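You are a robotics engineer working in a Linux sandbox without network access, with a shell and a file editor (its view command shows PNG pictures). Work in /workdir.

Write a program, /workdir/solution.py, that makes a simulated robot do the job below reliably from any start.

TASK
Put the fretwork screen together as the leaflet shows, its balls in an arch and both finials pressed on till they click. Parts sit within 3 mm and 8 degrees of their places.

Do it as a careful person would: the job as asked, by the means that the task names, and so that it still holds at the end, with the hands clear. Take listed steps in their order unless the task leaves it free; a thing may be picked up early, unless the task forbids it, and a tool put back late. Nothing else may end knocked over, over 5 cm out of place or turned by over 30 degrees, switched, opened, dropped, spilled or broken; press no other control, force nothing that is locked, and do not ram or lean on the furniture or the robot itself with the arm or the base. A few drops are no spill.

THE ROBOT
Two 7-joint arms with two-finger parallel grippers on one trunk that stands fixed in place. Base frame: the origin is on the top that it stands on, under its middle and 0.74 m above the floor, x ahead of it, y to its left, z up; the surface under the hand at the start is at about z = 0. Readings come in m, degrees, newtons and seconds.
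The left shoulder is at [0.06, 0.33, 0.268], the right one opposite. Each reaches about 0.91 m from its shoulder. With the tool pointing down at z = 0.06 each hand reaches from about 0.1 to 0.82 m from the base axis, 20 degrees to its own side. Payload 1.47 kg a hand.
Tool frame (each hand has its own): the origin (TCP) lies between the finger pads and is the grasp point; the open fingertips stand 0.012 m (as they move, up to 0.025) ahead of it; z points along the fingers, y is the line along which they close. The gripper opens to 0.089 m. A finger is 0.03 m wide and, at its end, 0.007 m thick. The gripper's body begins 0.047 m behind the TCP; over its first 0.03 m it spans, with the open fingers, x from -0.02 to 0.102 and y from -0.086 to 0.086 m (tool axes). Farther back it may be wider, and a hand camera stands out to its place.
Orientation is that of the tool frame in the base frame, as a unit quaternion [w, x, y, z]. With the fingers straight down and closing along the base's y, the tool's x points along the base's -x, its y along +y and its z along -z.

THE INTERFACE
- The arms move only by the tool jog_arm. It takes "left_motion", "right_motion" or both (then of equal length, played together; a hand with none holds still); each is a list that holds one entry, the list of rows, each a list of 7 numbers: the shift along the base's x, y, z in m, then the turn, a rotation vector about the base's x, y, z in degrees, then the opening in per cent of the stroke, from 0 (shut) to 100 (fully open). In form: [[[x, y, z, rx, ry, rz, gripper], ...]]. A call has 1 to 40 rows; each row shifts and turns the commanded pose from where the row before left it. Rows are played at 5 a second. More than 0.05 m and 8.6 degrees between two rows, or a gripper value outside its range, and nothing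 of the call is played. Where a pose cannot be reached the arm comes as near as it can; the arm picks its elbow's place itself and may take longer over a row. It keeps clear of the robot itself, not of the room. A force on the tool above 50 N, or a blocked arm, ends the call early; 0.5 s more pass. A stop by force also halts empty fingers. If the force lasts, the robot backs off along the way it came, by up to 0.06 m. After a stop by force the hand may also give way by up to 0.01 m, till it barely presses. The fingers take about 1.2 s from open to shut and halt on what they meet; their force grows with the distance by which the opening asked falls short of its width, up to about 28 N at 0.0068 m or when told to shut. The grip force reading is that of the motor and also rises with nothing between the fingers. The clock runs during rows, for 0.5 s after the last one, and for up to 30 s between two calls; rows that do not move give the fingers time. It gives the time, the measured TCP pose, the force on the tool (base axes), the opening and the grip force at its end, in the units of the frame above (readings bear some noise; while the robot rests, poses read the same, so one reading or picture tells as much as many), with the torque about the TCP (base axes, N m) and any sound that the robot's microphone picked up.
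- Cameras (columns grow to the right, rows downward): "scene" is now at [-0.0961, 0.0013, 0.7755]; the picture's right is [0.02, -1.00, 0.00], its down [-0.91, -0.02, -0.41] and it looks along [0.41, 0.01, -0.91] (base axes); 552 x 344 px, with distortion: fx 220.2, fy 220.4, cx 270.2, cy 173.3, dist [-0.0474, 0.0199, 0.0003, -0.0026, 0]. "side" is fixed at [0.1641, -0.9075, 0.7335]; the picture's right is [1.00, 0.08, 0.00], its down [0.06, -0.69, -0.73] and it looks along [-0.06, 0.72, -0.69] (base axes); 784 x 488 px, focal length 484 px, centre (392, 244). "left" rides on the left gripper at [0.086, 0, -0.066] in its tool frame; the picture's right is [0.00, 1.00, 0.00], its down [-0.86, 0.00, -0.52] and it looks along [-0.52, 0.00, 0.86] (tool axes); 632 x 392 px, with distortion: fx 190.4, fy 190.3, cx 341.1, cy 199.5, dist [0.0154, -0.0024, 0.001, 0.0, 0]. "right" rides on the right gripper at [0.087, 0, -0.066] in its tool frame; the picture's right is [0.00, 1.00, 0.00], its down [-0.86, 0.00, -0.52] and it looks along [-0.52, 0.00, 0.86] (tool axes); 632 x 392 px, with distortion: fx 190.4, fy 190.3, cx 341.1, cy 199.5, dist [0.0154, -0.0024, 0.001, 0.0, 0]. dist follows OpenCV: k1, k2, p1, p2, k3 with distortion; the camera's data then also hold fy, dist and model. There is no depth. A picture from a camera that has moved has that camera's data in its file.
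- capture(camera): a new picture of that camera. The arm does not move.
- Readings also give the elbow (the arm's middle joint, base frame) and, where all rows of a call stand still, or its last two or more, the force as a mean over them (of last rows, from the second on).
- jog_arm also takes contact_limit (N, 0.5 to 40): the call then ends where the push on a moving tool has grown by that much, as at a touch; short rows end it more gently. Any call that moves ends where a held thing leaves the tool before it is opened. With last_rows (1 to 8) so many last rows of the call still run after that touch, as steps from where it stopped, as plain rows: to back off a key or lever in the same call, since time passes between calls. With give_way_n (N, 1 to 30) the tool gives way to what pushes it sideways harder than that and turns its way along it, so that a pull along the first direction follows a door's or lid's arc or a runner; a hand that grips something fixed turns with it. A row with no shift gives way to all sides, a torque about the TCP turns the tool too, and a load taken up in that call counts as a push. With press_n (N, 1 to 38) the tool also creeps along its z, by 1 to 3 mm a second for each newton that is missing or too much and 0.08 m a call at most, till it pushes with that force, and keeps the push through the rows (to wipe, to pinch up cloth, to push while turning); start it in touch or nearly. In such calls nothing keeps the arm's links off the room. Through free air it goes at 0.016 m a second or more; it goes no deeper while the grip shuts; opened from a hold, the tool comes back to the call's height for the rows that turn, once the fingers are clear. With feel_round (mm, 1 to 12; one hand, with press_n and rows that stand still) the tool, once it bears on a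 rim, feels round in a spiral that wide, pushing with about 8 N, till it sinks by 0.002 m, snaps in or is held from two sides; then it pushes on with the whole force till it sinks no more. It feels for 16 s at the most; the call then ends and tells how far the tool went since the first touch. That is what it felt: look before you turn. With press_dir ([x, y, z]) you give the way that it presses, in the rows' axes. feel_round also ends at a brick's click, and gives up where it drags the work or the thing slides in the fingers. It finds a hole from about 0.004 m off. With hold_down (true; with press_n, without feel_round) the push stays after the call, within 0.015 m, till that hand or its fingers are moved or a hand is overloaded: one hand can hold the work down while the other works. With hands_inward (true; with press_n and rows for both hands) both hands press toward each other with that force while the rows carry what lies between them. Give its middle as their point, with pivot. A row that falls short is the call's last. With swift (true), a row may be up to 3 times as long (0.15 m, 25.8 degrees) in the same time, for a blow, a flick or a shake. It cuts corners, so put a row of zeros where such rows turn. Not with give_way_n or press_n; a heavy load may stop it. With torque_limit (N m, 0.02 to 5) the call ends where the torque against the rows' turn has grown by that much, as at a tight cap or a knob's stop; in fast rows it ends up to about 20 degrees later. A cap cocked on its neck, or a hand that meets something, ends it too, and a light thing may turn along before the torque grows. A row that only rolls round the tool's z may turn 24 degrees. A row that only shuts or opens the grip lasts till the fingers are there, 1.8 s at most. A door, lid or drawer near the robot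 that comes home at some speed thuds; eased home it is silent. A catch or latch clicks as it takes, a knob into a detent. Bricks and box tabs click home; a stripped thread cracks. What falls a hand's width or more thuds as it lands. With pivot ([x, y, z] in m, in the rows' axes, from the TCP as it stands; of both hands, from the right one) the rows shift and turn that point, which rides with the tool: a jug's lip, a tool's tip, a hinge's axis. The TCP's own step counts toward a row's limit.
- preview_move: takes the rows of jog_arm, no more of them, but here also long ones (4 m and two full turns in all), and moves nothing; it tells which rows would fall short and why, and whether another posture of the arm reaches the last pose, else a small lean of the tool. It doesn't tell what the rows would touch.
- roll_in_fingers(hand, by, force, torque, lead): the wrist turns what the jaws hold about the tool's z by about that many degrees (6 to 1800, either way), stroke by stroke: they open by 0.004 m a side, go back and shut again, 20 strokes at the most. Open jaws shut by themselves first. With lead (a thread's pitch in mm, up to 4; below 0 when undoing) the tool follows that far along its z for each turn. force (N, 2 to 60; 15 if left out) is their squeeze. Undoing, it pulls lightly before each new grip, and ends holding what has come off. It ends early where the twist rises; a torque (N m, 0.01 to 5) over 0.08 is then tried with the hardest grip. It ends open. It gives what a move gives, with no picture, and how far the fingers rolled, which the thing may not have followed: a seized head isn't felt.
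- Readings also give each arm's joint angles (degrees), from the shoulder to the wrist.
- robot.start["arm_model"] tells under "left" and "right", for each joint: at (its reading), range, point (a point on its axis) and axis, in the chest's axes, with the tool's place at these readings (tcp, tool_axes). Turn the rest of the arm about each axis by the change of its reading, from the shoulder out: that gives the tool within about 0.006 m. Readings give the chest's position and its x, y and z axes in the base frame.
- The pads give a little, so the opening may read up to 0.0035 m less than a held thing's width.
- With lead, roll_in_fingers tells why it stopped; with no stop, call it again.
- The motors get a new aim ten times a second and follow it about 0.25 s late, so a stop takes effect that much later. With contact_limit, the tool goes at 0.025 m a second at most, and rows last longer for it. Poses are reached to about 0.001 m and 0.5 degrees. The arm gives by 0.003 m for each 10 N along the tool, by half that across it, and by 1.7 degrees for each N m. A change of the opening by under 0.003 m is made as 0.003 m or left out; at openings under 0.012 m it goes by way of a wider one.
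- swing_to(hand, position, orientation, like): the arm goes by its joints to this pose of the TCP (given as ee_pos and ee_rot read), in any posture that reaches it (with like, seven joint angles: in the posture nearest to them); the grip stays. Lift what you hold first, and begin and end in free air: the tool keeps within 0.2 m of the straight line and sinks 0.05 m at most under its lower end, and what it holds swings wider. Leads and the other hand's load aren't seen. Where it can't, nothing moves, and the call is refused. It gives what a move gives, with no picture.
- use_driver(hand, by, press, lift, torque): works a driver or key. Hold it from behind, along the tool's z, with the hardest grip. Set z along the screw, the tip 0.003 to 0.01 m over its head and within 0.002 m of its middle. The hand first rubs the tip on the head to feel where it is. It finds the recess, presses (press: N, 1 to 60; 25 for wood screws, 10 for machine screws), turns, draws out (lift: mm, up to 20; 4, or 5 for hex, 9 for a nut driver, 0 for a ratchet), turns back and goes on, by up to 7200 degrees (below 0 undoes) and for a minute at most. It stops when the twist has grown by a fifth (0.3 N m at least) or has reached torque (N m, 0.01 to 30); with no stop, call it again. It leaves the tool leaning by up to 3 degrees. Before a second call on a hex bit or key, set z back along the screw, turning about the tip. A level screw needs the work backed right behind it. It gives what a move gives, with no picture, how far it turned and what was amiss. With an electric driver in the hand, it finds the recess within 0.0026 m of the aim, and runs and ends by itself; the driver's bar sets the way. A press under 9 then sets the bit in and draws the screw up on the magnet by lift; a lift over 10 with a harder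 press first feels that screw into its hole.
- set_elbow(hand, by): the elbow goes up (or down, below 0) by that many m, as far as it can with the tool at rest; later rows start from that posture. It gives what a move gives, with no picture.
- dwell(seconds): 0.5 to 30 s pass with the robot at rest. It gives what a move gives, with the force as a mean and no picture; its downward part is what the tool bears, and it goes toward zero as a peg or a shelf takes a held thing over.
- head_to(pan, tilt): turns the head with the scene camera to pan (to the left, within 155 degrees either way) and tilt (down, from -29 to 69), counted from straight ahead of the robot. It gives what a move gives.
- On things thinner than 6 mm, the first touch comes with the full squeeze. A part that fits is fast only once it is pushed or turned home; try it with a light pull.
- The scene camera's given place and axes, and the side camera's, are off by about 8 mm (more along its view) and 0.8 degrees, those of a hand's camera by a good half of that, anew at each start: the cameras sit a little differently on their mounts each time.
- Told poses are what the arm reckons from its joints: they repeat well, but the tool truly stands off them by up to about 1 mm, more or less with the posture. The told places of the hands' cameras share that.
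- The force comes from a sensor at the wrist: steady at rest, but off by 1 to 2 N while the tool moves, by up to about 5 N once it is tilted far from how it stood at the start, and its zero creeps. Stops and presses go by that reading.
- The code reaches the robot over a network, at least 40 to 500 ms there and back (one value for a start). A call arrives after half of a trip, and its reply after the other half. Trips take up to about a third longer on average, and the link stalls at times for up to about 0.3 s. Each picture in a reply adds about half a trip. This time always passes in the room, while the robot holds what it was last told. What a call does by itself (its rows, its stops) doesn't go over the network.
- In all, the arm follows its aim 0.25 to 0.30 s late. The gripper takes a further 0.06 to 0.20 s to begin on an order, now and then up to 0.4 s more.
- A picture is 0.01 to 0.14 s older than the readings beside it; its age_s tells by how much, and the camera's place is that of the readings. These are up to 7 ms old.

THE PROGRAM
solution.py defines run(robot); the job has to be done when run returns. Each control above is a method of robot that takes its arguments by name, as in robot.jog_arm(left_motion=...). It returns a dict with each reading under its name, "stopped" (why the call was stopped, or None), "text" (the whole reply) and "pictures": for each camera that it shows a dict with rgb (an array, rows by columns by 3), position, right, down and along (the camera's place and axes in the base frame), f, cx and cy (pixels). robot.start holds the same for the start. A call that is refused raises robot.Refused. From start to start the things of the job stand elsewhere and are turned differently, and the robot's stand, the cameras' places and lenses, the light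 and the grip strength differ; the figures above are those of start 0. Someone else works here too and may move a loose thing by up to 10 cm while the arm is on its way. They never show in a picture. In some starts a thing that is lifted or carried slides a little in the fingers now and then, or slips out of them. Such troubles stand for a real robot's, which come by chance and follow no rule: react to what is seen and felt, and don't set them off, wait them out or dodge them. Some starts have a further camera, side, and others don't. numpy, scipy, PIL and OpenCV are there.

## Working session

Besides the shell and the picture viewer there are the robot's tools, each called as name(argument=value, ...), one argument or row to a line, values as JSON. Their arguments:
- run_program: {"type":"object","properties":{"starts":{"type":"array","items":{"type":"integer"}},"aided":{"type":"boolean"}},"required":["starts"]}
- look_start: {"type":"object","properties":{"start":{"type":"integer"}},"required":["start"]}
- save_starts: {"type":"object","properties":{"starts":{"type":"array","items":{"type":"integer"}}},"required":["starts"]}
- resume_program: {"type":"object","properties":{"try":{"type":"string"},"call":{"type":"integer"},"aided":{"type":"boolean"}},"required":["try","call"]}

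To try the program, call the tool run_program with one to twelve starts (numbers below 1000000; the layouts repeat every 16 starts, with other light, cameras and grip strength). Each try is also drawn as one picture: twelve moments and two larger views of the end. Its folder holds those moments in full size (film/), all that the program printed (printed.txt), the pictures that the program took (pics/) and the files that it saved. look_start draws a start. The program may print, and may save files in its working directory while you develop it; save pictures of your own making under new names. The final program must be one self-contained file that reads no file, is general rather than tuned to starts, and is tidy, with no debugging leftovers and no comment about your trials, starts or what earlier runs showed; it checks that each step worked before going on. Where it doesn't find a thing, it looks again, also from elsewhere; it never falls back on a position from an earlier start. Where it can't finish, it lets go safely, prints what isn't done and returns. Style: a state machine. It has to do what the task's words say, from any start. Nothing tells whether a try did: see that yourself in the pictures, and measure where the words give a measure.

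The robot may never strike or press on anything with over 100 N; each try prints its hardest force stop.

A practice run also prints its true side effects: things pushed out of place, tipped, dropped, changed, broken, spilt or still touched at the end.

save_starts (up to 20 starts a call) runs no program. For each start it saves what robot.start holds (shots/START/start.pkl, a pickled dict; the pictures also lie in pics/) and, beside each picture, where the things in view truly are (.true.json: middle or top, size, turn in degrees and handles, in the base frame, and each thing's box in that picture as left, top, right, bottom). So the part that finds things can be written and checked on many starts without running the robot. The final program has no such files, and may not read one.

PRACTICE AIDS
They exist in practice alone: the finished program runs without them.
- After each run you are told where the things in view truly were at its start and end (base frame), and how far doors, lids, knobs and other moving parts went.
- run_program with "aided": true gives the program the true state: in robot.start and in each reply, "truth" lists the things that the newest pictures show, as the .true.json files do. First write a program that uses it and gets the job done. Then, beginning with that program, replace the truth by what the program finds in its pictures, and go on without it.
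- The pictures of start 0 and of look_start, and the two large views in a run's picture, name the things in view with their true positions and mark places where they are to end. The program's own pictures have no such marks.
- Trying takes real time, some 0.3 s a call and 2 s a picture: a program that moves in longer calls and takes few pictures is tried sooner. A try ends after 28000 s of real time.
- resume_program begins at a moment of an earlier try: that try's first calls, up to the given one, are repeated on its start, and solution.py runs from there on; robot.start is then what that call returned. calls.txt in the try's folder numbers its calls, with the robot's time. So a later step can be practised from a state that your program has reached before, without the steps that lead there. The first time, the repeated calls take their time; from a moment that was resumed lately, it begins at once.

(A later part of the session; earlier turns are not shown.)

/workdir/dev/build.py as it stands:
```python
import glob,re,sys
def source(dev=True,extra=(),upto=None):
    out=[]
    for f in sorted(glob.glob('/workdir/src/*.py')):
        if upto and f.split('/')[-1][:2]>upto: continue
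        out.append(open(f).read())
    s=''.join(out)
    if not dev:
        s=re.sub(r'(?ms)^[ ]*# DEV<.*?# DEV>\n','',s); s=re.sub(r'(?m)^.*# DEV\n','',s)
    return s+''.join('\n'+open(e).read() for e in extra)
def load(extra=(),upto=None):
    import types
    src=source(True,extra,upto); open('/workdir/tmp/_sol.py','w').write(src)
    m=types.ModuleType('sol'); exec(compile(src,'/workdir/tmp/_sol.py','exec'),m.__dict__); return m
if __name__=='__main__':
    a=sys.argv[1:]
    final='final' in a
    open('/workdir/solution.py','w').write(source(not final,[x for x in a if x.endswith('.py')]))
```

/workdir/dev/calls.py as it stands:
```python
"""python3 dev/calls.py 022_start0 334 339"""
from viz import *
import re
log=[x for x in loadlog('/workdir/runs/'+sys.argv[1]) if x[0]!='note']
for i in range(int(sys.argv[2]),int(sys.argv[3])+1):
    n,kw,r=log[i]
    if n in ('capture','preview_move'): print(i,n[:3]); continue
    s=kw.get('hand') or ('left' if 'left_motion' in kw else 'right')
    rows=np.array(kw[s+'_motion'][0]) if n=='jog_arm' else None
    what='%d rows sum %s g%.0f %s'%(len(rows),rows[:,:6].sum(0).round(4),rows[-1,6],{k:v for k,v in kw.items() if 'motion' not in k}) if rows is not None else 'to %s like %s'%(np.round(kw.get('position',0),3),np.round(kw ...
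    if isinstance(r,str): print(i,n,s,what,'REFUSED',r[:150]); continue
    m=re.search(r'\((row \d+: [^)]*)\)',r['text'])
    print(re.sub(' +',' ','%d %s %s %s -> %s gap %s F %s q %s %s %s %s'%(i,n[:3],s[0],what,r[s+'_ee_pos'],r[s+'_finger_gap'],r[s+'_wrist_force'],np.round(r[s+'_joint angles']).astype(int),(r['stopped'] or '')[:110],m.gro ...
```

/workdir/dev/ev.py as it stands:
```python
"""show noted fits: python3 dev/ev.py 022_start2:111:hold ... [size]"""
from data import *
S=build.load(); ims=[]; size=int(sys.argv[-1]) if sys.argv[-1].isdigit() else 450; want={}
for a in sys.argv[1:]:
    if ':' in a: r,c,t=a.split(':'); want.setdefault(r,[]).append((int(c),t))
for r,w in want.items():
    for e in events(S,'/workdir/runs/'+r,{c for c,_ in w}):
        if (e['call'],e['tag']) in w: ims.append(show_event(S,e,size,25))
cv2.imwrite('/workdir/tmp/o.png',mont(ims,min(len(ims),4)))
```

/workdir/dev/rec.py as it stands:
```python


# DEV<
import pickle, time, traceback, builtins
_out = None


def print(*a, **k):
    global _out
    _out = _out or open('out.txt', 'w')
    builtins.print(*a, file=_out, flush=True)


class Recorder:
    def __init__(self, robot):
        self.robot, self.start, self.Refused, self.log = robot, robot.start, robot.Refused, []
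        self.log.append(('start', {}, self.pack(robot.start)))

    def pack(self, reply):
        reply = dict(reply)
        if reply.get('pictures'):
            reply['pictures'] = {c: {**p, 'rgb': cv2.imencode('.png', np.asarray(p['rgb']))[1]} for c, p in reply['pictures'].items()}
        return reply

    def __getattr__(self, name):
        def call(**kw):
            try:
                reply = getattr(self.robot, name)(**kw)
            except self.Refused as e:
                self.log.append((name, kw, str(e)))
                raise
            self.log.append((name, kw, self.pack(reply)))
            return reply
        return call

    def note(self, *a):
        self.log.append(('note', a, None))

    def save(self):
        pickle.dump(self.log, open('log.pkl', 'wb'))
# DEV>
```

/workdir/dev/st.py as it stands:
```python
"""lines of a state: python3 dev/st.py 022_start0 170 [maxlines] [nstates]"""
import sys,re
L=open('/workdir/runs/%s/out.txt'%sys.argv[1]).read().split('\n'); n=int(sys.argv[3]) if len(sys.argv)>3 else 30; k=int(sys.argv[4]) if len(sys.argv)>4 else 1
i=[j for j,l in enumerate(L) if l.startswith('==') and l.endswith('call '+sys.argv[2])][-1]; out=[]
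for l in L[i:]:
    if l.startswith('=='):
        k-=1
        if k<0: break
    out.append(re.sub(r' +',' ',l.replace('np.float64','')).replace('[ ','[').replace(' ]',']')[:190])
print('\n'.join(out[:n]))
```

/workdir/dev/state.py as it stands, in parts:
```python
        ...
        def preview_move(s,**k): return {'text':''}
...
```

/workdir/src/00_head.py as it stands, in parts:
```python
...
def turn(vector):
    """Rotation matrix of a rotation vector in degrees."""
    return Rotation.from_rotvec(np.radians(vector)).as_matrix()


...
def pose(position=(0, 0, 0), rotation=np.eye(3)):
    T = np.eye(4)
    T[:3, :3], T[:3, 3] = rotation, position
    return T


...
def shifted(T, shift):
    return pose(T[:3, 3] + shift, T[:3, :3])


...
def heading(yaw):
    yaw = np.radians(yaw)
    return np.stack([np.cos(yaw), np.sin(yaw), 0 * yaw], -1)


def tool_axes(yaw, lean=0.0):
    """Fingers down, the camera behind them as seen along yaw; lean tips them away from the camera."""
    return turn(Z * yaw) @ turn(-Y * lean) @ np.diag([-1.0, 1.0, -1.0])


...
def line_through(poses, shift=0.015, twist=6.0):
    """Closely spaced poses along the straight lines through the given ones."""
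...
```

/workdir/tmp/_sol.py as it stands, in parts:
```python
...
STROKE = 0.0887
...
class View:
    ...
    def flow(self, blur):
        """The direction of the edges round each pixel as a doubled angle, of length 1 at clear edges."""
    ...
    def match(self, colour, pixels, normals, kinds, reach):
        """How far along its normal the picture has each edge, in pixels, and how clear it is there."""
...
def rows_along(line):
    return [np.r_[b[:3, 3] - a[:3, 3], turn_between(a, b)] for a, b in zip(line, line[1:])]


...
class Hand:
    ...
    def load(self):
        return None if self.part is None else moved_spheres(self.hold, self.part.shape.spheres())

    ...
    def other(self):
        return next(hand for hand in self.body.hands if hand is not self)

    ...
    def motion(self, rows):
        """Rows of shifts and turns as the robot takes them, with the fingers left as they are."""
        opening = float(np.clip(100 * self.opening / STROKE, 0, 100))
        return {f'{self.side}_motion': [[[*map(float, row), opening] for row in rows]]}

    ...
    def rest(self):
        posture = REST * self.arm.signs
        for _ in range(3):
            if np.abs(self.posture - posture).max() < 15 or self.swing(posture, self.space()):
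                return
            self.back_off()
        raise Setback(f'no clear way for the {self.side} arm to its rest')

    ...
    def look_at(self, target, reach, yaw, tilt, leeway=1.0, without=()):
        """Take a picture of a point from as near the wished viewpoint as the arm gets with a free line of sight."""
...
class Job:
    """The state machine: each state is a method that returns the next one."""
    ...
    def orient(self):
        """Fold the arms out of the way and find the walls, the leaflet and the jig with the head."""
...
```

```bash
cd /workdir/dev; python3 calls.py 025_start8 315 345 | grep -v cap | cut -c1-230; grep "preview" ../runs/025_start8/out.txt | sort | uniq -c | sort -rn | head -5 | cut -c1-260;  python3 calls.py 025_start8 126 129 | cut -c1-330; python3 calls.py 025_start3 151 154 | cut -c1-330; python3 calls.py 025_start13 290 293 | cut -c1-330
```

```text
315 jog r 2 rows sum [0. 0. 0. 0. 0. 0.] g64 {} -> [0.022, -0.3216, 1.0515] gap 0.0568 F [0.3, -1.5, 0.4] q [-12 -47 0 55 0 50 0] 
316 swi r to [0.49 -0.294 0.572] like [-26. -36. 24. 109. 4. 59. 78.] -> [0.4906, -0.2938, 0.5715] gap 0.0568 F [0.1, -0.5, 0.5] q [-27 -36 24 109 4 59 79] 
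317 swi r to [0.208 -0.35 0.078] like [-41. -25. 47. 163. 9. 68. 157.] -> [0.2083, -0.3499, 0.0776] gap 0.0568 F [1.1, -0.3, 0.5] q [-41 -25 47 163 9 68 157] 
318 pre
319 swi r to [0.208 -0.35 0.078] like [-63. -46. 73. 161. 30. 76. 137.] -> [0.2086, -0.3494, 0.0786] gap 0.0568 F [0.9, -0.4, 0.5] q [-62 -45 72 161 29 76 137] 
320 pre
321 jog r 2 rows sum [0. 0. 0. 0. 0. 0.] g100 {} -> [0.2085, -0.3494, 0.0785] gap 0.0887 F [0.8, -0.5, 0.3] q [-62 -45 72 161 29 76 138] 
322 pre
323 jog r 15 rows sum [-0.0272 -0.0459 0.1296 57.6816 -29.6665 85.4351] g100 {} -> [0.1816, -0.3959, 0.2081] gap 0.0887 F [0.3, -0.2, -0.2] q [-37 -52 -7 159 6 94 29] 
324 jog r 1 rows sum [0. 0. 0. 0. 0. 0.] g100 {} -> [0.1818, -0.3964, 0.2086] gap 0.0887 F [0.4, -0.4, 0.5] q [-37 -52 -7 159 6 94 29] 
326 pre
327 jog r 10 rows sum [0.0231 0.0362 -0.0005 0.1994 0.0054 70.24 ] g100 {} -> [0.2054, -0.3601, 0.2077] gap 0.0887 F [0.7, -0.4, 0.4] q [-9 -45 2 156 -2 93 -8] 
328 jog r 1 rows sum [0. 0. 0. 0. 0. 0.] g100 {} -> [0.2054, -0.3602, 0.2077] gap 0.0887 F [0.6, -0.4, 0.3] q [-9 -45 2 156 -2 93 -8] 
330 pre
331 jog r 8 rows sum [-0.0142 0.0279 0.0004 0.0842 0.1517 50.0883] g100 {} -> [0.1909, -0.3322, 0.2084] gap 0.0887 F [0.9, -0.3, 0.4] q [12 -56 8 161 -7 95 -34] 
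332 jog r 1 rows sum [0. 0. 0. 0. 0. 0.] g100 {} -> [0.1911, -0.3322, 0.2085] gap 0.0887 F [0.8, -0.3, 0.4] q [12 -56 8 161 -7 95 -34] 
334 jog r 2 rows sum [0. 0. 0. 0. 0. 0.] g64 {} -> [0.191, -0.3322, 0.2084] gap 0.0568 F [0.7, -0.3, 0.6] q [12 -56 8 161 -7 95 -34] 
335 pre
336 jog r 20 rows sum [0.0178 -0.0176 -0.1301 64.5863 41.0066 128.0039] g64 {} -> [0.208, -0.3487, 0.0789] gap 0.0568 F [0.4, -0.2, 0.5] q [50 -25 -51 162 -24 74 -172] 
337 pre
338 swi r to [0.209 -0.35 0.078] like [66. -37. -67. 160. -34. 80. -161.] -> [0.2089, -0.3496, 0.0781] gap 0.0568 F [0.9, -0.3, 0.5] q [68 -41 -70 160 -37 82 -158] 
339 pre
340 swi r to [0.209 -0.35 0.078] like [-38. -22. 44. 163. 7. 68. 159.] -> [0.2091, -0.3504, 0.0788] gap 0.0568 F [0.9, -0.2, 0.5] q [-37 -22 42 162 6 68 160] 
341 pre
342 swi r to [0.192 -0.354 0.087] like [54. -76. -63. 171. -51. 97. 30.] -> [0.1925, -0.354, 0.0874] gap 0.0568 F [0.8, -0.2, 0.5] q [51 -72 -60 171 -49 94 28] 
343 pre
344 swi r to [0.192 -0.354 0.087] like [59. -86. -67. 170. -55. 106. 36.] -> [0.1924, -0.3542, 0.0873] gap 0.0568 F [0.5, -0.3, 0.4] q [57 -82 -66 170 -54 103 34] 
345 pre
     15    preview: right hand would fall short: row 2 (row 2: the arm would meet the robot's body; short by 0.019 m and 0.0 degrees; no clear posture reaches the last pose from here; it does with the tool turned by [6.0
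     13    preview: right hand would fall short: row 2 (row 2: the arm would meet the robot's body; short by 0.02 m and 0.0 degrees; no clear posture reaches the last pose from here; it does with the tool turned by [6.0,
     10    preview: right hand would fall short: row 2 (row 2: the arm would meet the robot's body; short by 0.017 m and 0.0 degrees; no clear posture reaches the last pose from here; it does with the tool turned by [14.
     10    preview: every row is in reach
      9    preview: right hand would fall short: row 2 (row 2: the arm would meet the robot's body; short by 0.016 m and 0.0 degrees; no clear posture reaches the last pose from here; it does with the tool turned by [14.
126 jog r 8 rows sum [0. 0. 0.03 0. 0. 0. ] g0 {'contact_limit': 14.0} -> [0.1225, -0.2364, 0.0597] gap 0.0347 F [0.4, -0.6, 0.2] q [136 -43 -86 159 -34 83 -147] 
127 swi r to [0.234 -0.13 0.076] like [129. -26. -76. 150. -34. 65. -66.] -> [0.1713, -0.1885, 0.0621] gap 0.0 F [1.0, -0.2, 0.4] q [116 -44 -74 161 -38 71 -118] stopped (right hand): the held thing left the tool; the commanded pose is now the measured one 
128 jog r 4 rows sum [0. 0. 0. 0. 0. 0.] g0 {} -> [0.1706, -0.1895, 0.0621] gap 0.0 F [0.3, -0.3, 0.2] q [116 -44 -74 161 -38 71 -118] 
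129 jog r 10 rows sum [0. 0. 0.05 0. 0. 0. ] g0 {'contact_limit': 12} -> [0.1708, -0.1895, 0.1114] gap 0.0 F [0.4, -0.8, -0.1] q [110 -50 -62 158 -32 82 -118] 
151 jog r 8 rows sum [0. 0. 0.03 0. 0. 0. ] g0 {'contact_limit': 14.0} -> [0.2599, -0.0397, 0.0575] gap 0.0361 F [0.1, 0.2, -1.8] q [140 -39 -89 148 -57 49 -169] 
152 swi r to [0.425 0.009 0.216] like [99. -2. -51. 125. -23. 48. -109.] -> [0.3342, -0.0318, 0.1227] gap 0.0 F [-0.6, -1.2, -1.2] q [128 -34 -80 141 -45 49 -157] stopped (right hand): the held thing left the tool; the commanded pose is now the measured one 
153 jog r 4 rows sum [0. 0. 0. 0. 0. 0.] g0 {} -> [0.333, -0.0322, 0.121] gap 0.0 F [0.0, 0.3, -0.3] q [128 -34 -80 141 -45 49 -158] 
154 jog r 10 rows sum [-0.0023 -0.0038 0.0498 0. 0. 0. ] g0 {'contact_limit': 12} -> [0.331, -0.0359, 0.1709] gap 0.0 F [0.0, 0.3, -0.4] q [122 -38 -69 139 -42 58 -159] 
290 jog r 8 rows sum [0. 0. 0.03 0. 0. 0. ] g0 {'contact_limit': 14.0} -> [0.2478, -0.4165, 0.0729] gap 0.0346 F [0.2, -0.7, 0.3] q [92 50 -114 164 49 72 158] 
291 swing_to right to [ 0.361 -0.274  0.143] like [ 68.  -8. -76. 137.  20.  74. 157.] REFUSED it found no way there; nothing moved
292 swi r to [0.306 -0.226 0.096] like [90. 14. -79. 138. 24. 78. 149.] -> [0.3053, -0.2259, 0.096] gap 0.0346 F [0.3, -1.3, 0.4] q [90 13 -78 138 23 78 149] 
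293 swi r to [0.346 -0.062 0.354] like [88. -23. -43. 113. -1. 84. 139.] -> [0.346, -0.0817, 0.2677] gap 0.0 F [4.4, 2.9, 1.3] q [84 -18 -43 123 -2 77 147] stopped (right hand): the held thing left the tool; the commanded pose is now the measured one thud
```

```bash
cd /workdir/dev; cat > flow.py <<'EOF'
"""states, takes and setbacks of a run: python3 flow.py RUN c0 c1"""
import sys,re
L=open('/workdir/runs/%s/out.txt'%sys.argv[1]).read().split('\n'); c0,c1=int(sys.argv[2]),int(sys.argv[3]); on=False; out=[]
for l in L:
    if l.startswith('=='):
        c=int(l.split()[-1]); on=c0<=c<=c1
        if on and l.split()[1] not in('choose','recover','check'): out.append('\n%d %s'%(c,l.split()[1]))
    elif on and re.match(r'\s*(take|aside|shove|Setback|RIM|swing|heard|small|fallen|A view|preview: \w+ hand)',l):
        l=re.sub(r' +',' ',l.replace('np.float64','')).replace('[ ','[').replace(' ]',']').strip()
        if l.startswith('small') and float(l.split()[-1])<.5: continue
        l=re.sub(r' pinch.*cost',' cost',l); l=re.sub(r'preview:.*?\(row \d+: ([^;]*; short by [\d.]+).*',r'PRE \1',l)
        out.append(' | '+l[:130])
print(''.join(out))
EOF
python3 flow.py 025_start8 445 660 | cut -c1-330| tail -14;  python3 flow.py 025_start10 70 90 | cut -c1-330; python3 flow.py 025_start10 470 640 | cut -c1-330; python3 flow.py 025_start15 370 420 | cut -c1-400; python3 flow.py 025_start3 78 200 | cut -c1-330; python3 flow.py 025_start3 600 650 | cut -c1-330;  python3 flow.py 025_start12 78 220 | cut -c1-330
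```

```text
508 fetch | PRE the arm would meet the robot's body; short by 0.019 | PRE the arm would meet the robot's body; short by 0.02 | PRE the arm would meet the robot's body; short by 0.02 | PRE the arm would meet the robot's body; short by 0.016 | PRE the arm would meet the robot's body; short by 0.016 | Setback: the right hand cannot
521 search | small ball [0.168 -0.3607 0.0172] 65 0.87
533 fetch | PRE the arm would meet the robot's body; short by 0.02 | PRE the arm would meet the robot's body; short by 0.019 | PRE the arm would meet the robot's body; short by 0.019 | PRE the arm would meet the robot's body; short by 0.016 | PRE the arm would meet the robot's body; short by 0.017 | Setback: the right hand canno
546 search | small ball [0.168 -0.3605 0.0169] 64 0.88
558 fetch | PRE the arm would meet the robot's body; short by 0.02 | PRE the arm would meet the robot's body; short by 0.02 | PRE the arm would meet the robot's body; short by 0.02 | PRE the arm would meet the robot's body; short by 0.017 | PRE the arm would meet the robot's body; short by 0.017 | Setback: the right hand cannot 
571 search | small ball [0.168 -0.3604 0.017] 65 0.87
583 fetch | PRE the arm would meet the robot's body; short by 0.017 | PRE the arm would meet the robot's body; short by 0.017 | PRE the arm would meet the robot's body; short by 0.017 | PRE the arm would meet the robot's body; short by 0.016 | swing refused [-121. 85. 113. 169. -55. 105. 36.] | Setback: the right hand cannot get
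599 search | small ball [0.1679 -0.3604 0.017] 64 0.88 | small ball [0.2954 -0.0844 0.017] 71 0.51
610 fetch | PRE the arm would meet the robot's body; short by 0.012 | take ball right lean 30 cost 286 opening 0.057 z [-0.55 -0.12 -0.83] yaw -168 q [69. -47. -72. 160. -40. 86. -153.]
622 place | Setback: the right hand cannot get there
629 place | Setback: the right hand cannot get there
631 place | Setback: the right hand cannot get there
633 put_aside | aside ball [0.154 -0.363 0.01] -> [0.316 -0.484 0.011]
647 finish

78 fetch | take high spindle left lean 0 cost 48 opening 0.034 z [0. -0. -1.] yaw -45 q [15. -64. 3. 166. 3. 78. -29.]
89 place

476 free | shove finial right cost 283 from [0.125 -0.225 0.012] by [0.019 0.005 0.] z [0.11 -0.41 -0.91]
483 search | small finial [0.1254 -0.2236 0.0119] 96 0.77
497 free | shove finial right cost 291 from [0.125 -0.224 0.012] by [0.019 0.005 0.] z [0.1 -0.41 -0.91]
504 search | small finial [0.1263 -0.2234 0.0121] 95 0.74
517 free | shove finial right cost 307 from [0.126 -0.223 0.012] by [0.02 0.004 0.] z [0.08 -0.42 -0.91]
524 search | small finial [0.1267 -0.2225 0.0121] 96 0.78
538 free | shove finial right cost 322 from [0.127 -0.222 0.012] by [0.02 0.002 0.] z [0.05 -0.42 -0.91]
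545 search | swing refused [82. -26. 7. 175. 5. 66. 3.] | swing refused [82. -29. 15. 176. 11. 66. -31.] | small finial [0.128 -0.2227 0.012] 95 0.75
560 free | shove finial right cost 328 from [0.128 -0.223 0.012] by [0.017 0.011 0.] z [0.24 -0.35 -0.91]
567 search | small finial [0.1286 -0.222 0.0122] 96 0.78
579 free | shove finial right cost 339 from [0.129 -0.222 0.012] by [0.016 0.011 0.] z [0.24 -0.35 -0.91]
589 search | small finial [0.1348 -0.2179 0.0119] 96 0.78
606 free | shove finial right cost 351 from [0.135 -0.218 0.012] by [0.002 -0.02 0.] z [0.42 0.04 -0.91]
614 search | small finial [0.1369 -0.2311 0.0122] 106 0.82
627 free | Setback: there is no room to grip the finial
628 search | small finial [0.137 -0.231 0.0121] 106 0.86
639 free | Setback: there is no room to grip the finial
640 search | small finial [0.1368 -0.2311 0.0119] 106 0.86

376 place
390 fetch | take ball right lean 30 cost 452 opening 0.057 z [-0.21 -0.45 -0.87] yaw 58 q [44. -27. 25. 166. 11. 69. -3.]
401 place | Setback: the right hand cannot get there
407 place | Setback: the right hand cannot get there
409 place | Setback: the right hand cannot get there
411 put_aside | aside ball [0.097 -0.231 -0.] -> [0.097 -0.231 -0.] | Setback: the right hand cannot get there
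413 put_aside | aside ball [0.097 -0.231 -0.] -> [0.097 -0.231 -0.] | Setback: the right hand cannot get there
415 put_aside | aside ball [0.097 -0.231 -0.] -> [0.097 -0.231 -0.] | Setback: the right hand cannot get there
417 put_aside | aside ball [0.097 -0.231 -0.] -> [0.097 -0.231 -0.] | Setback: the right hand cannot get there
419 put_aside | aside ball [0.097 -0.231 -0.] -> [0.097 -0.231 -0.] | Setback: the right hand cannot get there

80 fetch | take top rail right lean 0 cost 182 opening 0.042 z [0. 0. -1.] yaw 85 q [-17. -26. 75. 150. 37. 44. -57.] | Setback: something is in the way of the top rail
88 search
100 fetch | PRE the arm would meet the robot's body; short by 0.021 | PRE the arm would meet the robot's body; short by 0.023 | take ball right lean 45 cost 114 opening 0.057 z [-0.61 -0.37 -0.7] yaw -151 q [123. -40. -90. 152. -26. 81. -142.]
114 put_aside | aside ball [0.122 -0.249 0.001] -> [0.35 -0.06 0.]
129 search | small ball [0.3499 -0.0599 0.0156] 2 0.92
142 fetch | take top rail right lean 0 cost 180 opening 0.042 z [0. -0. -1.] yaw -95 q [135. -41. -81. 148. -53. 54. -170.]
151 put_aside | aside top rail [0.26 -0.04 0.] -> [0.45 0.1 0.] | Setback: the right arm was stopped: stopped (right hand): the held thing left the tool; the commanded pose is now the measured one
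154 search
166 fetch | take top rail right lean 0 cost 219 opening 0.042 z [-0. -0. -1.] yaw 74 q [84. -4. -34. 146. -4. 37. -20.]
176 put_aside | aside top rail [0.302 -0.035 0.] -> [0.45 0.1 0.001]
189 search | small ball [0.3302 -0.1222 0.0154] 1 0.83

614 free | shove finial right cost 269 from [0.114 -0.416 0.013] by [0.019 0.035 0.] z [-0.37 0.2 -0.91]
620 search | small finial [0.1273 -0.383 0.0119] 96 0.84
633 free | Setback: there is no room to grip the finial
634 search | small finial [0.1273 -0.3828 0.0122] 97 0.84
646 free | Setback: there is no room to grip the finial
647 search | small finial [0.1276 -0.3829 0.0122] 97 0.84

80 fetch | take finial right lean 90 cost 156 opening 0.048 z [0.16 0.02 -0.99] yaw -46 q [-115. -22. 8. 166. -162. -41. 104.]
92 put_aside | aside finial [0.104 -0.471 0.014] -> [0.304 -0.694 0.015]
105 search | small finial [0.4125 0.1203 0.0127] 95 0.79 | small finial [0.3056 0.0846 0.0455] 3 0.61 | small finial [0.3044 0.1477 0.0388] 92 0.57 | small finial [0.2243 -0.1596 0.0322] 1 0.53
118 search | small finial [0.2955 -0.6905 0.0128] 96 0.65
132 search | small finial [0.1225 -0.5841 0.0139] 94 0.89 | small finial [0.2959 -0.662 0.0118] 98 0.58 | small finial [-0.1718 -0.2651 0.0212] 3 0.55
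144 search | small finial [0.1238 -0.5832 0.0135] 93 0.93 | small finial [0.1476 -0.6658 0.0134] 94 0.81 | small finial [0.3023 -0.6599 0.0125] 97 0.59 | small finial [0.292 -0.391 0.031] 5 0.53
155 search | small finial [0.4079 0.1211 0.0133] 93 0.7
169 search | small finial [0.2044 -0.638 0.0243] 91 0.69
181 search | small finial [0.408 0.1213 0.0129] 98 0.85 | small finial [0.2904 -0.6821 0.0128] 94 0.74 | small finial [0.21 0.2476 0.013] 98 0.62
195 fetch | take high spindle left lean 0 cost 48 opening 0.034 z [0. 0.01 -1.] yaw -0 q [-4. -32. 40. 144. 22. 63. 21.]
206 place | swing refused [24. 9. 54. 111. -8. 64. 51.] | swing refused [8. 17. 74. 110. -18. 66. 59.] | swing refused [23. 9. 54. 111. -8. 64. 81.] | swing refused [7. 17. 74. 110. -18. 66. 89.] | swing refused [23. 9. 55. 111. -8. 64. 111.] | swing refused [5. 20. 78. 110. -22. 67. 121.]
```

```bash
cd /workdir/dev; python3 calls.py 025_start10 477 483 | cut -c1-300; python3 calls.py 025_start3 615 620 | cut -c1-300;  python3 calls.py 025_start3 84 88 | cut -c1-300; python3 calls.py 025_start15 399 413 | cut -c1-250; sed -n 1,160p ../src/20_shapes.py | grep -n -A32 "^SHOULDERS" | cut -c1-200
```

```text
477 swi r to [0.152 -0.031 0.278] like [93. -42. -20. 145. -7. 68. 31.] -> [0.152, -0.0308, 0.2787] gap 0.0 F [0.1, -0.2, -0.1] q [89 -42 -17 145 -5 67 29] 
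478 swi r to [0.052 -0.187 0.102] like [114. -37. -32. 167. -10. 72. 35.] -> [0.0529, -0.1857, 0.1027] gap 0.0 F [0.1, 0.6, -0.4] q [112 -36 -31 167 -9 72 34] 
479 swi r to [0.091 -0.197 0.089] like [123. -44. -40. 170. -30. 76. 8.] -> [0.0912, -0.1958, 0.0898] gap 0.0 F [-0.1, 0.6, -0.1] q [120 -42 -36 170 -28 75 6] 
480 pre
481 jog r 14 rows sum [0.006 -0.0256 -0.0551 0.0315 0.0647 0.0958] g0 {'contact_limit': 5.0} -> [0.0971, -0.2229, 0.035] gap 0.0 F [0.2, 0.4, -0.2] q [115 -34 -40 178 -35 61 5] 
482 jog r 8 rows sum [0.0195 0.0067 -0.0003 0.0315 0.0647 0.0958] g0 {'contact_limit': 5.0} -> [0.1024, -0.221, 0.0352] gap 0.0 F [-0.3, 0.6, 0.1] q [115 -34 -42 178 -36 61 5] stopped in row 4 (right hand): the force on the tool changed by as much as was asked; the commanded pose now l 
483 jog r 9 rows sum [-0.0065 0.0246 0.0544 0. 0. 0. ] g0 {} -> [0.0958, -0.1962, 0.0889] gap 0.0 F [0.3, 0.5, -0.4] q [118 -42 -36 170 -28 75 5] 
615 pre
616 jog r 24 rows sum [-0.0592 -0.5627 -0.1768 -0.0625 25.2734 -57.9065] g0 {} -> [0.1293, -0.4608, 0.0856] gap 0.0 F [-0.8, 0.0, -0.2] q [-25 -35 -27 170 -24 70 88] 
617 pre
618 jog r 13 rows sum [-0.0219 0.012 -0.0538 -0.2081 -0.2583 0.1201] g0 {'contact_limit': 5.0} -> [0.1081, -0.4488, 0.0318] gap 0.0 F [-0.7, 0.1, 0.0] q [-29 -27 -31 176 -30 55 88] 
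619 jog r 15 rows sum [0.0186 0.0351 0. -0.1777 0.1784 0.1195] g0 {'contact_limit': 5.0} -> [0.1266, -0.4141, 0.0316] gap 0.0 F [-0.8, 0.3, -0.4] q [-23 -31 -26 180 -24 56 94] 
620 jog r 9 rows sum [0.0221 -0.0118 0.0545 0. 0. 0. ] g0 {} -> [0.149, -0.4256, 0.0864] gap 0.0 F [-0.8, 0.1, -0.2] q [-19 -39 -24 172 -18 71 94] 
84 pre
85 jog r 1 rows sum [0. 0. 0. 0. 0. 0.] g47 {} -> [0.2599, -0.0396, 0.0874] gap 0.042 F [0.2, 0.1, -0.1] q [-17 -26 75 150 38 44 -58] 
86 cap
87 jog r 15 rows sum [0.0002 -0.0006 -0.0605 0.0206 -0.1647 -0.0798] g47 {'contact_limit': 5.0} -> [0.2601, -0.0396, 0.0282] gap 0.042 F [0.1, 0.3, 0.1] q [-43 -19 104 151 39 30 -58] stopped in row 15 (right hand): the force on the tool changed by as much as was asked; the commanded pose now 
88 jog r 9 rows sum [-0.0001 0.0003 0.0589 0.0176 -0.1649 -0.085 ] g47 {} -> [0.2605, -0.0396, 0.0865] gap 0.042 F [0.1, 0.1, -0.4] q [-16 -24 74 150 35 43 -56] 
399 jog r 2 rows sum [-0.0008 -0.0018 0.0003 0.0859 -0.077 1.236 ] g64 {} -> [0.101, -0.2232, 0.0315] gap 0.0571 F [-0.5, 0.2, 0.3] q [44 -19 25 173 13 55 -6] 
400 jog r 2 rows sum [0. 0. 0. 0. 0. 0.] g0 {} -> [0.101, -0.2233, 0.0317] gap 0.0347 F [-0.5, 0.1, 0.4] q [44 -19 26 173 13 56 -6] 
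401 jog r 8 rows sum [0. 0. 0.03 0. 0. 0. ] g0 {'contact_limit': 14.0} -> [0.1014, -0.2238, 0.0618] gap 0.0347 F [-0.3, -0.1, 0.0] q [45 -29 24 172 13 66 -7] 
402 pre
403 jog r 31 rows sum [0.0945 0.4678 0.1542 0.0433 -0.0272 -106.2621] g0 {} -> [0.1958, 0.245, 0.2154] gap 0.0347 F [0.0, 0.0, 0.5] q [47 17 24 105 27 50 98] 
404 pre
405 jog r 1 rows sum [0. 0. 0. 0. 0. 0.] g0 {} -> [0.1959, 0.2448, 0.2155] gap 0.0347 F [-0.2, -0.1, 0.3] q [47 17 24 105 27 50 98] 
406 cap
407 jog r 4 rows sum [0. 0. 0. 0. 0. 0.] g0 {} -> [0.1959, 0.2448, 0.2155] gap 0.0347 F [-0.1, 0.0, 0.5] q [47 17 24 105 27 50 98] 
408 jog r 4 rows sum [0. 0. 0. 0. 0. 0.] g0 {} -> [0.1959, 0.2448, 0.2155] gap 0.0347 F [-0.2, 0.1, 0.4] q [47 17 24 105 27 50 98] 
409 jog r 10 rows sum [0. 0. 0.05 0. 0. 0. ] g0 {'contact_limit': 12} -> [0.1964, 0.2443, 0.2662] gap 0.0347 F [-0.3, 0.0, 0.3] q [47 14 24 100 26 57 101] 
410 jog r 4 rows sum [0. 0. 0. 0. 0. 0.] g0 {} -> [0.1963, 0.2444, 0.2661] gap 0.0347 F [-0.2, 0.1, 0.3] q [47 14 24 100 26 57 101] 
411 jog r 10 rows sum [0.0179 -0.0174 0.0433 0. 0. 0. ] g0 {'contact_limit': 12} -> [0.2142, 0.2275, 0.3093] gap 0.0347 F [-0.2, 0.2, 0.1] q [44 11 23 97 26 64 101] 
412 jog r 4 rows sum [0. 0. 0. 0. 0. 0.] g0 {} -> [0.2138, 0.2277, 0.3092] gap 0.0347 F [-0.1, 0.0, 0.4] q [44 11 23 97 26 64 101] 
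413 jog r 10 rows sum [0.0179 -0.0174 0.0433 0. 0. 0. ] g0 {'contact_limit': 12} -> [0.2319, 0.2111, 0.3525] gap 0.0347 F [0.0, 0.1, 0.2] q [42 10 22 92 26 71 101] 
140:SHOULDERS = {'low spindle': 45, 'middle spindle': 71, 'high spindle': 96}
141-PEGS = [(x, 40, 12) for x in (-99, -33, 33, 99)] + [(x, -40, 12) for x in (-66, 0, 66)]
142-LEAFLET_SLOPE = 62
143-SHAPES = {
144-    **{name: spindle_shape(shoulder) for name, shoulder in SHOULDERS.items()},
145-    'post': Shape('red', [Squared(16, 16, 0, 19), Squared(28, 28, 19, 144), Turned([(6, 144), (6, 168), (3, 176)])],
146-                  boxes=[(pose(0.0815 * Z), (0.028, 0.028, 0.125), 0), stick(8, 12, 9), stick(144, 171, 6)]),
147-    'ball': Shape('pale', [Turned([(17.8 * np.cos(a), 16 + 18.15 * np.sin(a)) for a in np.linspace(-1.079, 1.079, 13)])],
148-                  [round_hole(0, 32, 6.8), round_hole(0, 0, 6.8, -1)], [stick(16, 16, 17.5)]),
149-    'finial': Shape('pale', [Turned([(12.2, 0), (13, 15), (12.4, 17), (12.5, 23), (11.1, 29), (8.1, 35), (2.5, 40)])],
150-                    [round_hole(0, 0, 6.5, -1)], [stick(10, 27, 13.5)]),
151-    'bottom rail': Shape('red', [Squared(360, 36, 0, 26, 0.008, foot=False)],
152-                         [round_hole(x, 24.5, 6.4) for x in SPINDLE_HOLES] + [square_hole(x, 25, 16.7) for x in POST_HOLES]),
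153-    'top rail': Shape('red', [Squared(360, 36, 0, 18, 0.008)], [round_hole(x, 16, 6.5) for x in SPINDLE_HOLES + POST_HOLES]),
154-    'jig': Shape('pale', [Squared(270, 78, 0, 12, 0.02)],
155-                 boxes=[(pose(0.006 * Z), size, 0) for size in ((0.27, 0.078, 0.012), (0.4, 0.036, 0.012))]),
156-    'peg': Shape('pale', [Turned([(4, 0), (4, 10)], 0.002)], boxes=[stick(0, 7, 4)]),
157-    'block': Shape('pale', [Squared(240, 150, 0, 26, 0.01)]),
158-    'board': Shape('pale', [Squared(260, 140, 0, 12, 0.01)]),
159-    'leaflet': Shape('plain', [Squared(420, 297, -1, 0, 0.02, foot=False)], boxes=[(pose(-0.06 * Z), (0.42, 0.3, 0.12), 0)]),
160-}
```

```bash
cd /workdir/dev; python3 st.py 025_start15 390 30 2 | cut -c1-200;  python3 errs.py 025_start15 390 410 | cut -c1-150; python3 ev.py 025_start15:396:sight 025_start15:398:sight 025_start15:406:hold 400 2>&1 | tail -1; grep -n -A32 "^def bore_evidence" ../src/40_find.py
```

```text
== fetch ('ball', 0.1) clock 666.6 cpu 76 call 390
 take ball right lean 30 pinch (0.035, 0.016) at [0. 0. 0.018] cost 452 opening 0.057 z [-0.21 -0.45 -0.87] yaw 58 q [44. -27. 25. 166. 11. 69. -3.]
 sight ball q0.69 n78 moved [-0.5 1.6 0.3] turned [1.3 1.5 0.1]
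 bore off 1 best 0.57 expected 0.57
 sight ball q0.63 n133 moved [-0.7 -0.3 -0.5] turned [1.4 -1. 1.3]
 bore off 2 best 0.60 expected 0.60
== place ('ball', 0.1) clock 688.5 cpu 77 call 401
 set ball cost 145 drop 0.076 tool z [-0.36 0.35 -0.87] x [0.61 -0.61 -0.5] q [47. 17. 24. 105. 27. 50. 98.]
 hold ball q0.61 q0.61 n51 gap 0.0347 moved [-0.4 0.2 0.] turned [0.4 0. -0.2]
 bore off 72 best 0.32 expected 0.05
 rail q0.48 n11 moved [0.2 0. -0.1] turned [-0. -0.01 0.05]
Setback: the right hand cannot get there
390 check ball [0.1901 0.1007 0.0958] err [0.1 0.7 1.8] tilt 0.2 0 yaw 120.2 147.0
396 sight ball [ 0.0975 -0.2309  0.0162] err [1.5 1.1 0.2] tilt 1.5 0 yaw 0.1 86.0
398 sight ball [ 0.0968 -0.2312  0.0156] err [ 0.8  0.8 -0.4] tilt 1.7 0 yaw 1.4 86.0
406 hold ball [0.1891 0.2511 0.1996] err [ 0.1  0.1 -0.4] tilt 0.2 1 yaw -44.6 -20.0
406 rail bottom rail [0.1901 0.1503 0.0151] err [0.1 0.3 2.1] tilt 0.0 0 yaw 90.2 -90.0
134:def bore_evidence(views, centre, axes):
135-    """How plainly the views show the rim of a ball's bore, darker within, at the ends of each axis."""
136-    frames = np.swapaxes([axis_pose(centre, axis)[:3, :3] for axis in axes], 1, 2)
137-    evidence, weight = np.zeros((2, len(axes)))
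138-    for view, end in itertools.product(views, (1, -1)):
139-        within, rim, beyond = (centre + (radius * ring(16) + end * 0.016 * Z) @ frames for radius in (0.0045, 0.0068, 0.0091))
140-        inner, middle, outer = (view.project(points)[0] for points in (within, rim, beyond))
141-        light = np.log(np.maximum(view.colours[..., 0], 0.02))
142-        along = unit(np.roll(middle, 1, 1) - np.roll(middle, -1, 1))
143-        edge = np.maximum(-(sample(view.flow(1.0), middle) * doubled(along)).sum(-1), 0)
144-        contrast = np.tanh((sample(light, outer) - sample(light, inner)) / 0.3)
145-        facing = ramp((unit(view.eye - rim) * unit(rim - centre)).sum(-1), 0.05, 0.35) * ramp(end * axes @ unit(view.eye - centre), 0.1, 0.6)[:, None]
146-        evidence += (facing * (0.2 + edge) * contrast).mean(1)
147-        weight += facing.mean(1)
148-    return evidence / (weight + 0.3)
149-
150-
151-def true_bore(views, centre, axis):
152-    """The bore of a ball: along the expected axis, unless another shows much more plainly."""
153-    axes = np.vstack([axis, dome(6)])
154-    evidence = bore_evidence(views, centre, axes)
155-    best = axes[evidence.argmax()]
156-    print(f'   bore off {angle(best * np.sign(best @ axis), axis):.0f} best {evidence.max():.2f} expected {evidence[np.abs(axes @ axis) > 0.97].max():.2f}')  # DEV
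157-    return best * np.sign(best @ axis) if evidence.max() > evidence[np.abs(axes @ axis) > 0.97].max() + 0.25 else axis
158-
159-
160-def stray_red(views, points, known, solids):
161-    """Those of the points at which the views show something red that is none of the known red solids."""
162-    points = points[colour_votes(views, 'red', points)[0] > 1.5]
163-    ayes, noes = np.zeros((2, len(points)))
164-    for view in views:
165-        pixels, shown = view.project(points)
166-        shown &= ~hidden(view.eye, points, solids)
```

View /workdir/tmp/o.png

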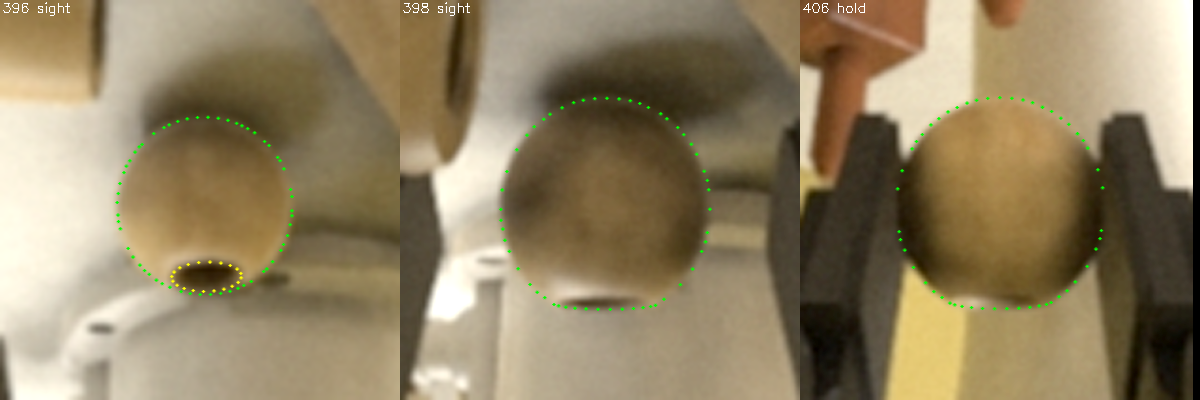

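```bash
cd /workdir/dev; cat ../runs/02[45]_*/out.txt | grep "bore off" | awk '{print ($3>20?"OFF":"on"), $5, $7}' | sort | awk '$1=="OFF"{print} $1=="on"{n[int($2*10)]++} END{for(k in n) print "on",k/10,n[k]}' | sort | tr '\n' ';'
cat > e_body.py <<'EOF'


def run(robot):
    import re
    robot = Recorder(robot)
    job = Job(robot)
    job.orient()
    rng = np.random.default_rng(1)
    out = []
    for hand in job.body.hands:
        hand.other.rest()
        hand.look_at(np.array([0.3, 0.0, 0.02]), 0.36, 180, 8)
        for k in range(330):
            target = np.array([(0.06, -0.33), (0.06, 0.33), (0, 0)][k % 3] + (0,))
            az = rng.uniform(-100, 100)
            tilt, taz = rng.choice([0, 15, 30, 45, 60]), az + 180 + rng.uniform(-70, 70)
            R = turn(tilt * heading(taz - 90)) @ tool_axes(rng.uniform(0, 360))
            gap = rng.choice([0.035, 0.05])
            hand.opening = gap
            A = pose(target + 0.27 * heading(az) + Z * rng.uniform(0.025, 0.06), R)
            B = shifted(A, -0.25 * heading(az))
            line = list(line_through([hand.T, shifted(A, 0.1 * Z), A], 0.1, 45)) + [B]
            r = robot.preview_move(**hand.motion(rows_along(line)))
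            out.append((hand.side, hand.posture, hand.gap, gap, A, B, len(line) - 1, r['text'], [hand.T, shifted(A, 0.1 * Z), A]))
        hand.opening = STROKE
    pickle.dump(out, open('body.pkl', 'wb'))
    robot.save()
EOF
cd ..; python3 dev/build.py dev/rec.py dev/e_body.py; grep -n -A6 "^def tool_axes\|^def heading\|^def turn(" src/00_head.py
```

```text
OFF 0.21 0.06;OFF 0.32 0.05;OFF 0.44 0.06;on 0.3 2;on 0.4 20;on 0.5 19;on 0.6 7;on 0.7 7;on 0.8 72;on 0.9 13;33:def turn(vector):
34-    """Rotation matrix of a rotation vector in degrees."""
35-    return Rotation.from_rotvec(np.radians(vector)).as_matrix()
36-
37-
38-def turn_between(a, b):
39-    """Rotation vector in degrees that takes the axes of pose a to those of pose b."""
--
89:def heading(yaw):
90-    yaw = np.radians(yaw)
91-    return np.stack([np.cos(yaw), np.sin(yaw), 0 * yaw], -1)
92-
93-
94:def tool_axes(yaw, lean=0.0):
95-    """Fingers down, the camera behind them as seen along yaw; lean tips them away from the camera."""
96-    return turn(Z * yaw) @ turn(-Y * lean) @ np.diag([-1.0, 1.0, -1.0])
97-
98-
99-def steps_between(a, b, shift, twist):
100-    return max(1, int(np.ceil(max(distance(a, b) / shift, np.linalg.norm(turn_between(a, b)) / twist) - 1e-6)))
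```

run_program(
  starts=[8],
  aided=true,
)

```text
start 8: the program ran to its end; ended at 182 s after 678 calls; force stops 0; side effects: none; picture: runs/026_start8/film.png
truly, at the start (base frame, m): low spindle middle [0.231, 0.421, 0.086], turned -63.0 degrees; maple ball middle [0.095, 0.075, 0.016], turned -137.0 degrees; middle spindle middle [0.177, 0.528, 0.086], turned -63.0 degrees; maple ball middle [0.234, -0.195, 0.028], turned 166.0 degrees; high spindle middle [0.258, 0.367, 0.086], turned -63.0 degrees; maple ball middle [0.168, -0.361, 0.017], turned -106.0 degrees; middle spindle middle [0.204, 0.474, 0.086], turned -63.0 degrees; maple ball middle [0.116, -0.249, 0.016], turned -89.0 degrees; low spindle middle [0.284, 0.481, 0.086], turned -63.0 degrees; maple ball middle [0.227, -0.489, 0.016], turned 139.0 degrees; end post middle [0.25, 0.548, 0.095], turned -63.0 degrees; end post middle [0.318, 0.415, 0.095], turned -63.0 degrees; top rail middle [0.426, 0.148, 0.009], turned 40.0 degrees; acorn finial middle [0.315, -0.411, 0.024], turned 103.0 degrees; acorn finial middle [0.097, -0.128, 0.012], turned -53.0 degrees; leaflet middle [0.486, -0.24, 0.133], turned -96.0 degrees
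truly, at the end (base frame, m): low spindle middle [0.231, 0.421, 0.086], turned -63.0 degrees; maple ball middle [0.095, 0.075, 0.016], turned -137.0 degrees; middle spindle middle [0.177, 0.528, 0.086], turned -63.0 degrees; maple ball middle [0.234, -0.195, 0.028], turned 166.0 degrees; high spindle middle [0.258, 0.367, 0.086], turned -63.0 degrees; maple ball middle [0.168, -0.361, 0.017], turned -106.0 degrees; middle spindle middle [0.204, 0.474, 0.086], turned -63.0 degrees; maple ball middle [0.116, -0.249, 0.016], turned -89.0 degrees; low spindle middle [0.284, 0.481, 0.086], turned -63.0 degrees; maple ball middle [0.227, -0.489, 0.016], turned 139.0 degrees; end post middle [0.25, 0.548, 0.095], turned -63.0 degrees; end post middle [0.318, 0.415, 0.095], turned -63.0 degrees; top rail middle [0.426, 0.148, 0.009], turned 40.0 degrees; acorn finial middle [0.315, -0.411, 0.024], turned 103.0 degrees; acorn finial middle [0.097, -0.128, 0.012], turned -53.0 degrees; bottom rail middle [0.19, 0.05, 0.013], turned -90.0 degrees
```

```bash
cd /workdir/dev; python3 - <<'EOF'
import pickle,re,collections,numpy as np
D=pickle.load(open('/workdir/runs/026_start8/body.pkl','rb'))
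c=collections.Counter()
for d in D:
    m=re.findall(r'row (\d+): ([^;]*); short by ([\d.]+) m and ([\d.]+)',d[7])
    c[(d[0],tuple((int(x[0])==d[6],x[1][:50]) for x in m[:1]))]+=1
for k,v in c.most_common(14): print(v,k)
for d in D[:3]: print(d[6],d[7][:420])
EOF
```

```text
148 ('right', ((True, "the arm would meet the robot's body"),))
145 ('left', ((True, "the arm would meet the robot's body"),))
55 ('left', ((False, "the arm would meet the robot's body"),))
53 ('left', ((False, 'the arm is stretched'),))
52 ('right', ((False, "the arm would meet the robot's body"),))
51 ('right', ((False, 'the arm is stretched'),))
42 ('left', ((False, 'the arm would meet the other arm'),))
38 ('right', ((False, 'the arm would meet the other arm'),))
17 ('right', ((True, 'joint 4 at its end (1 is at the shoulder)'),))
13 ('left', ((True, 'joint 4 at its end (1 is at the shoulder)'),))
6 ('left', ((False, 'joint 2, 4 at its end (1 is at the shoulder)'),))
6 ('left', ((True, 'the arm would meet the other arm'),))
6 ('right', ((False, 'joint 2, 4 at its end (1 is at the shoulder)'),))
6 ('right', ((True, 'the arm would meet the other arm'),))
6 left hand would fall short: row 3, 4, 5, 6 (row 3: the arm is stretched; short by 0.072 m and 31.0 degrees; no clear posture reaches the last pose from here)
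6 left hand would fall short: row 6 (row 6: joint 4 at its end (1 is at the shoulder); short by 0.095 m and 0.0 degrees; no clear posture reaches the last pose from here)
5 left hand would fall short: row 5 (row 5: the arm would meet the robot's body; short by 0.047 m and 0.0 degrees; no clear posture reaches the last pose from here)
```

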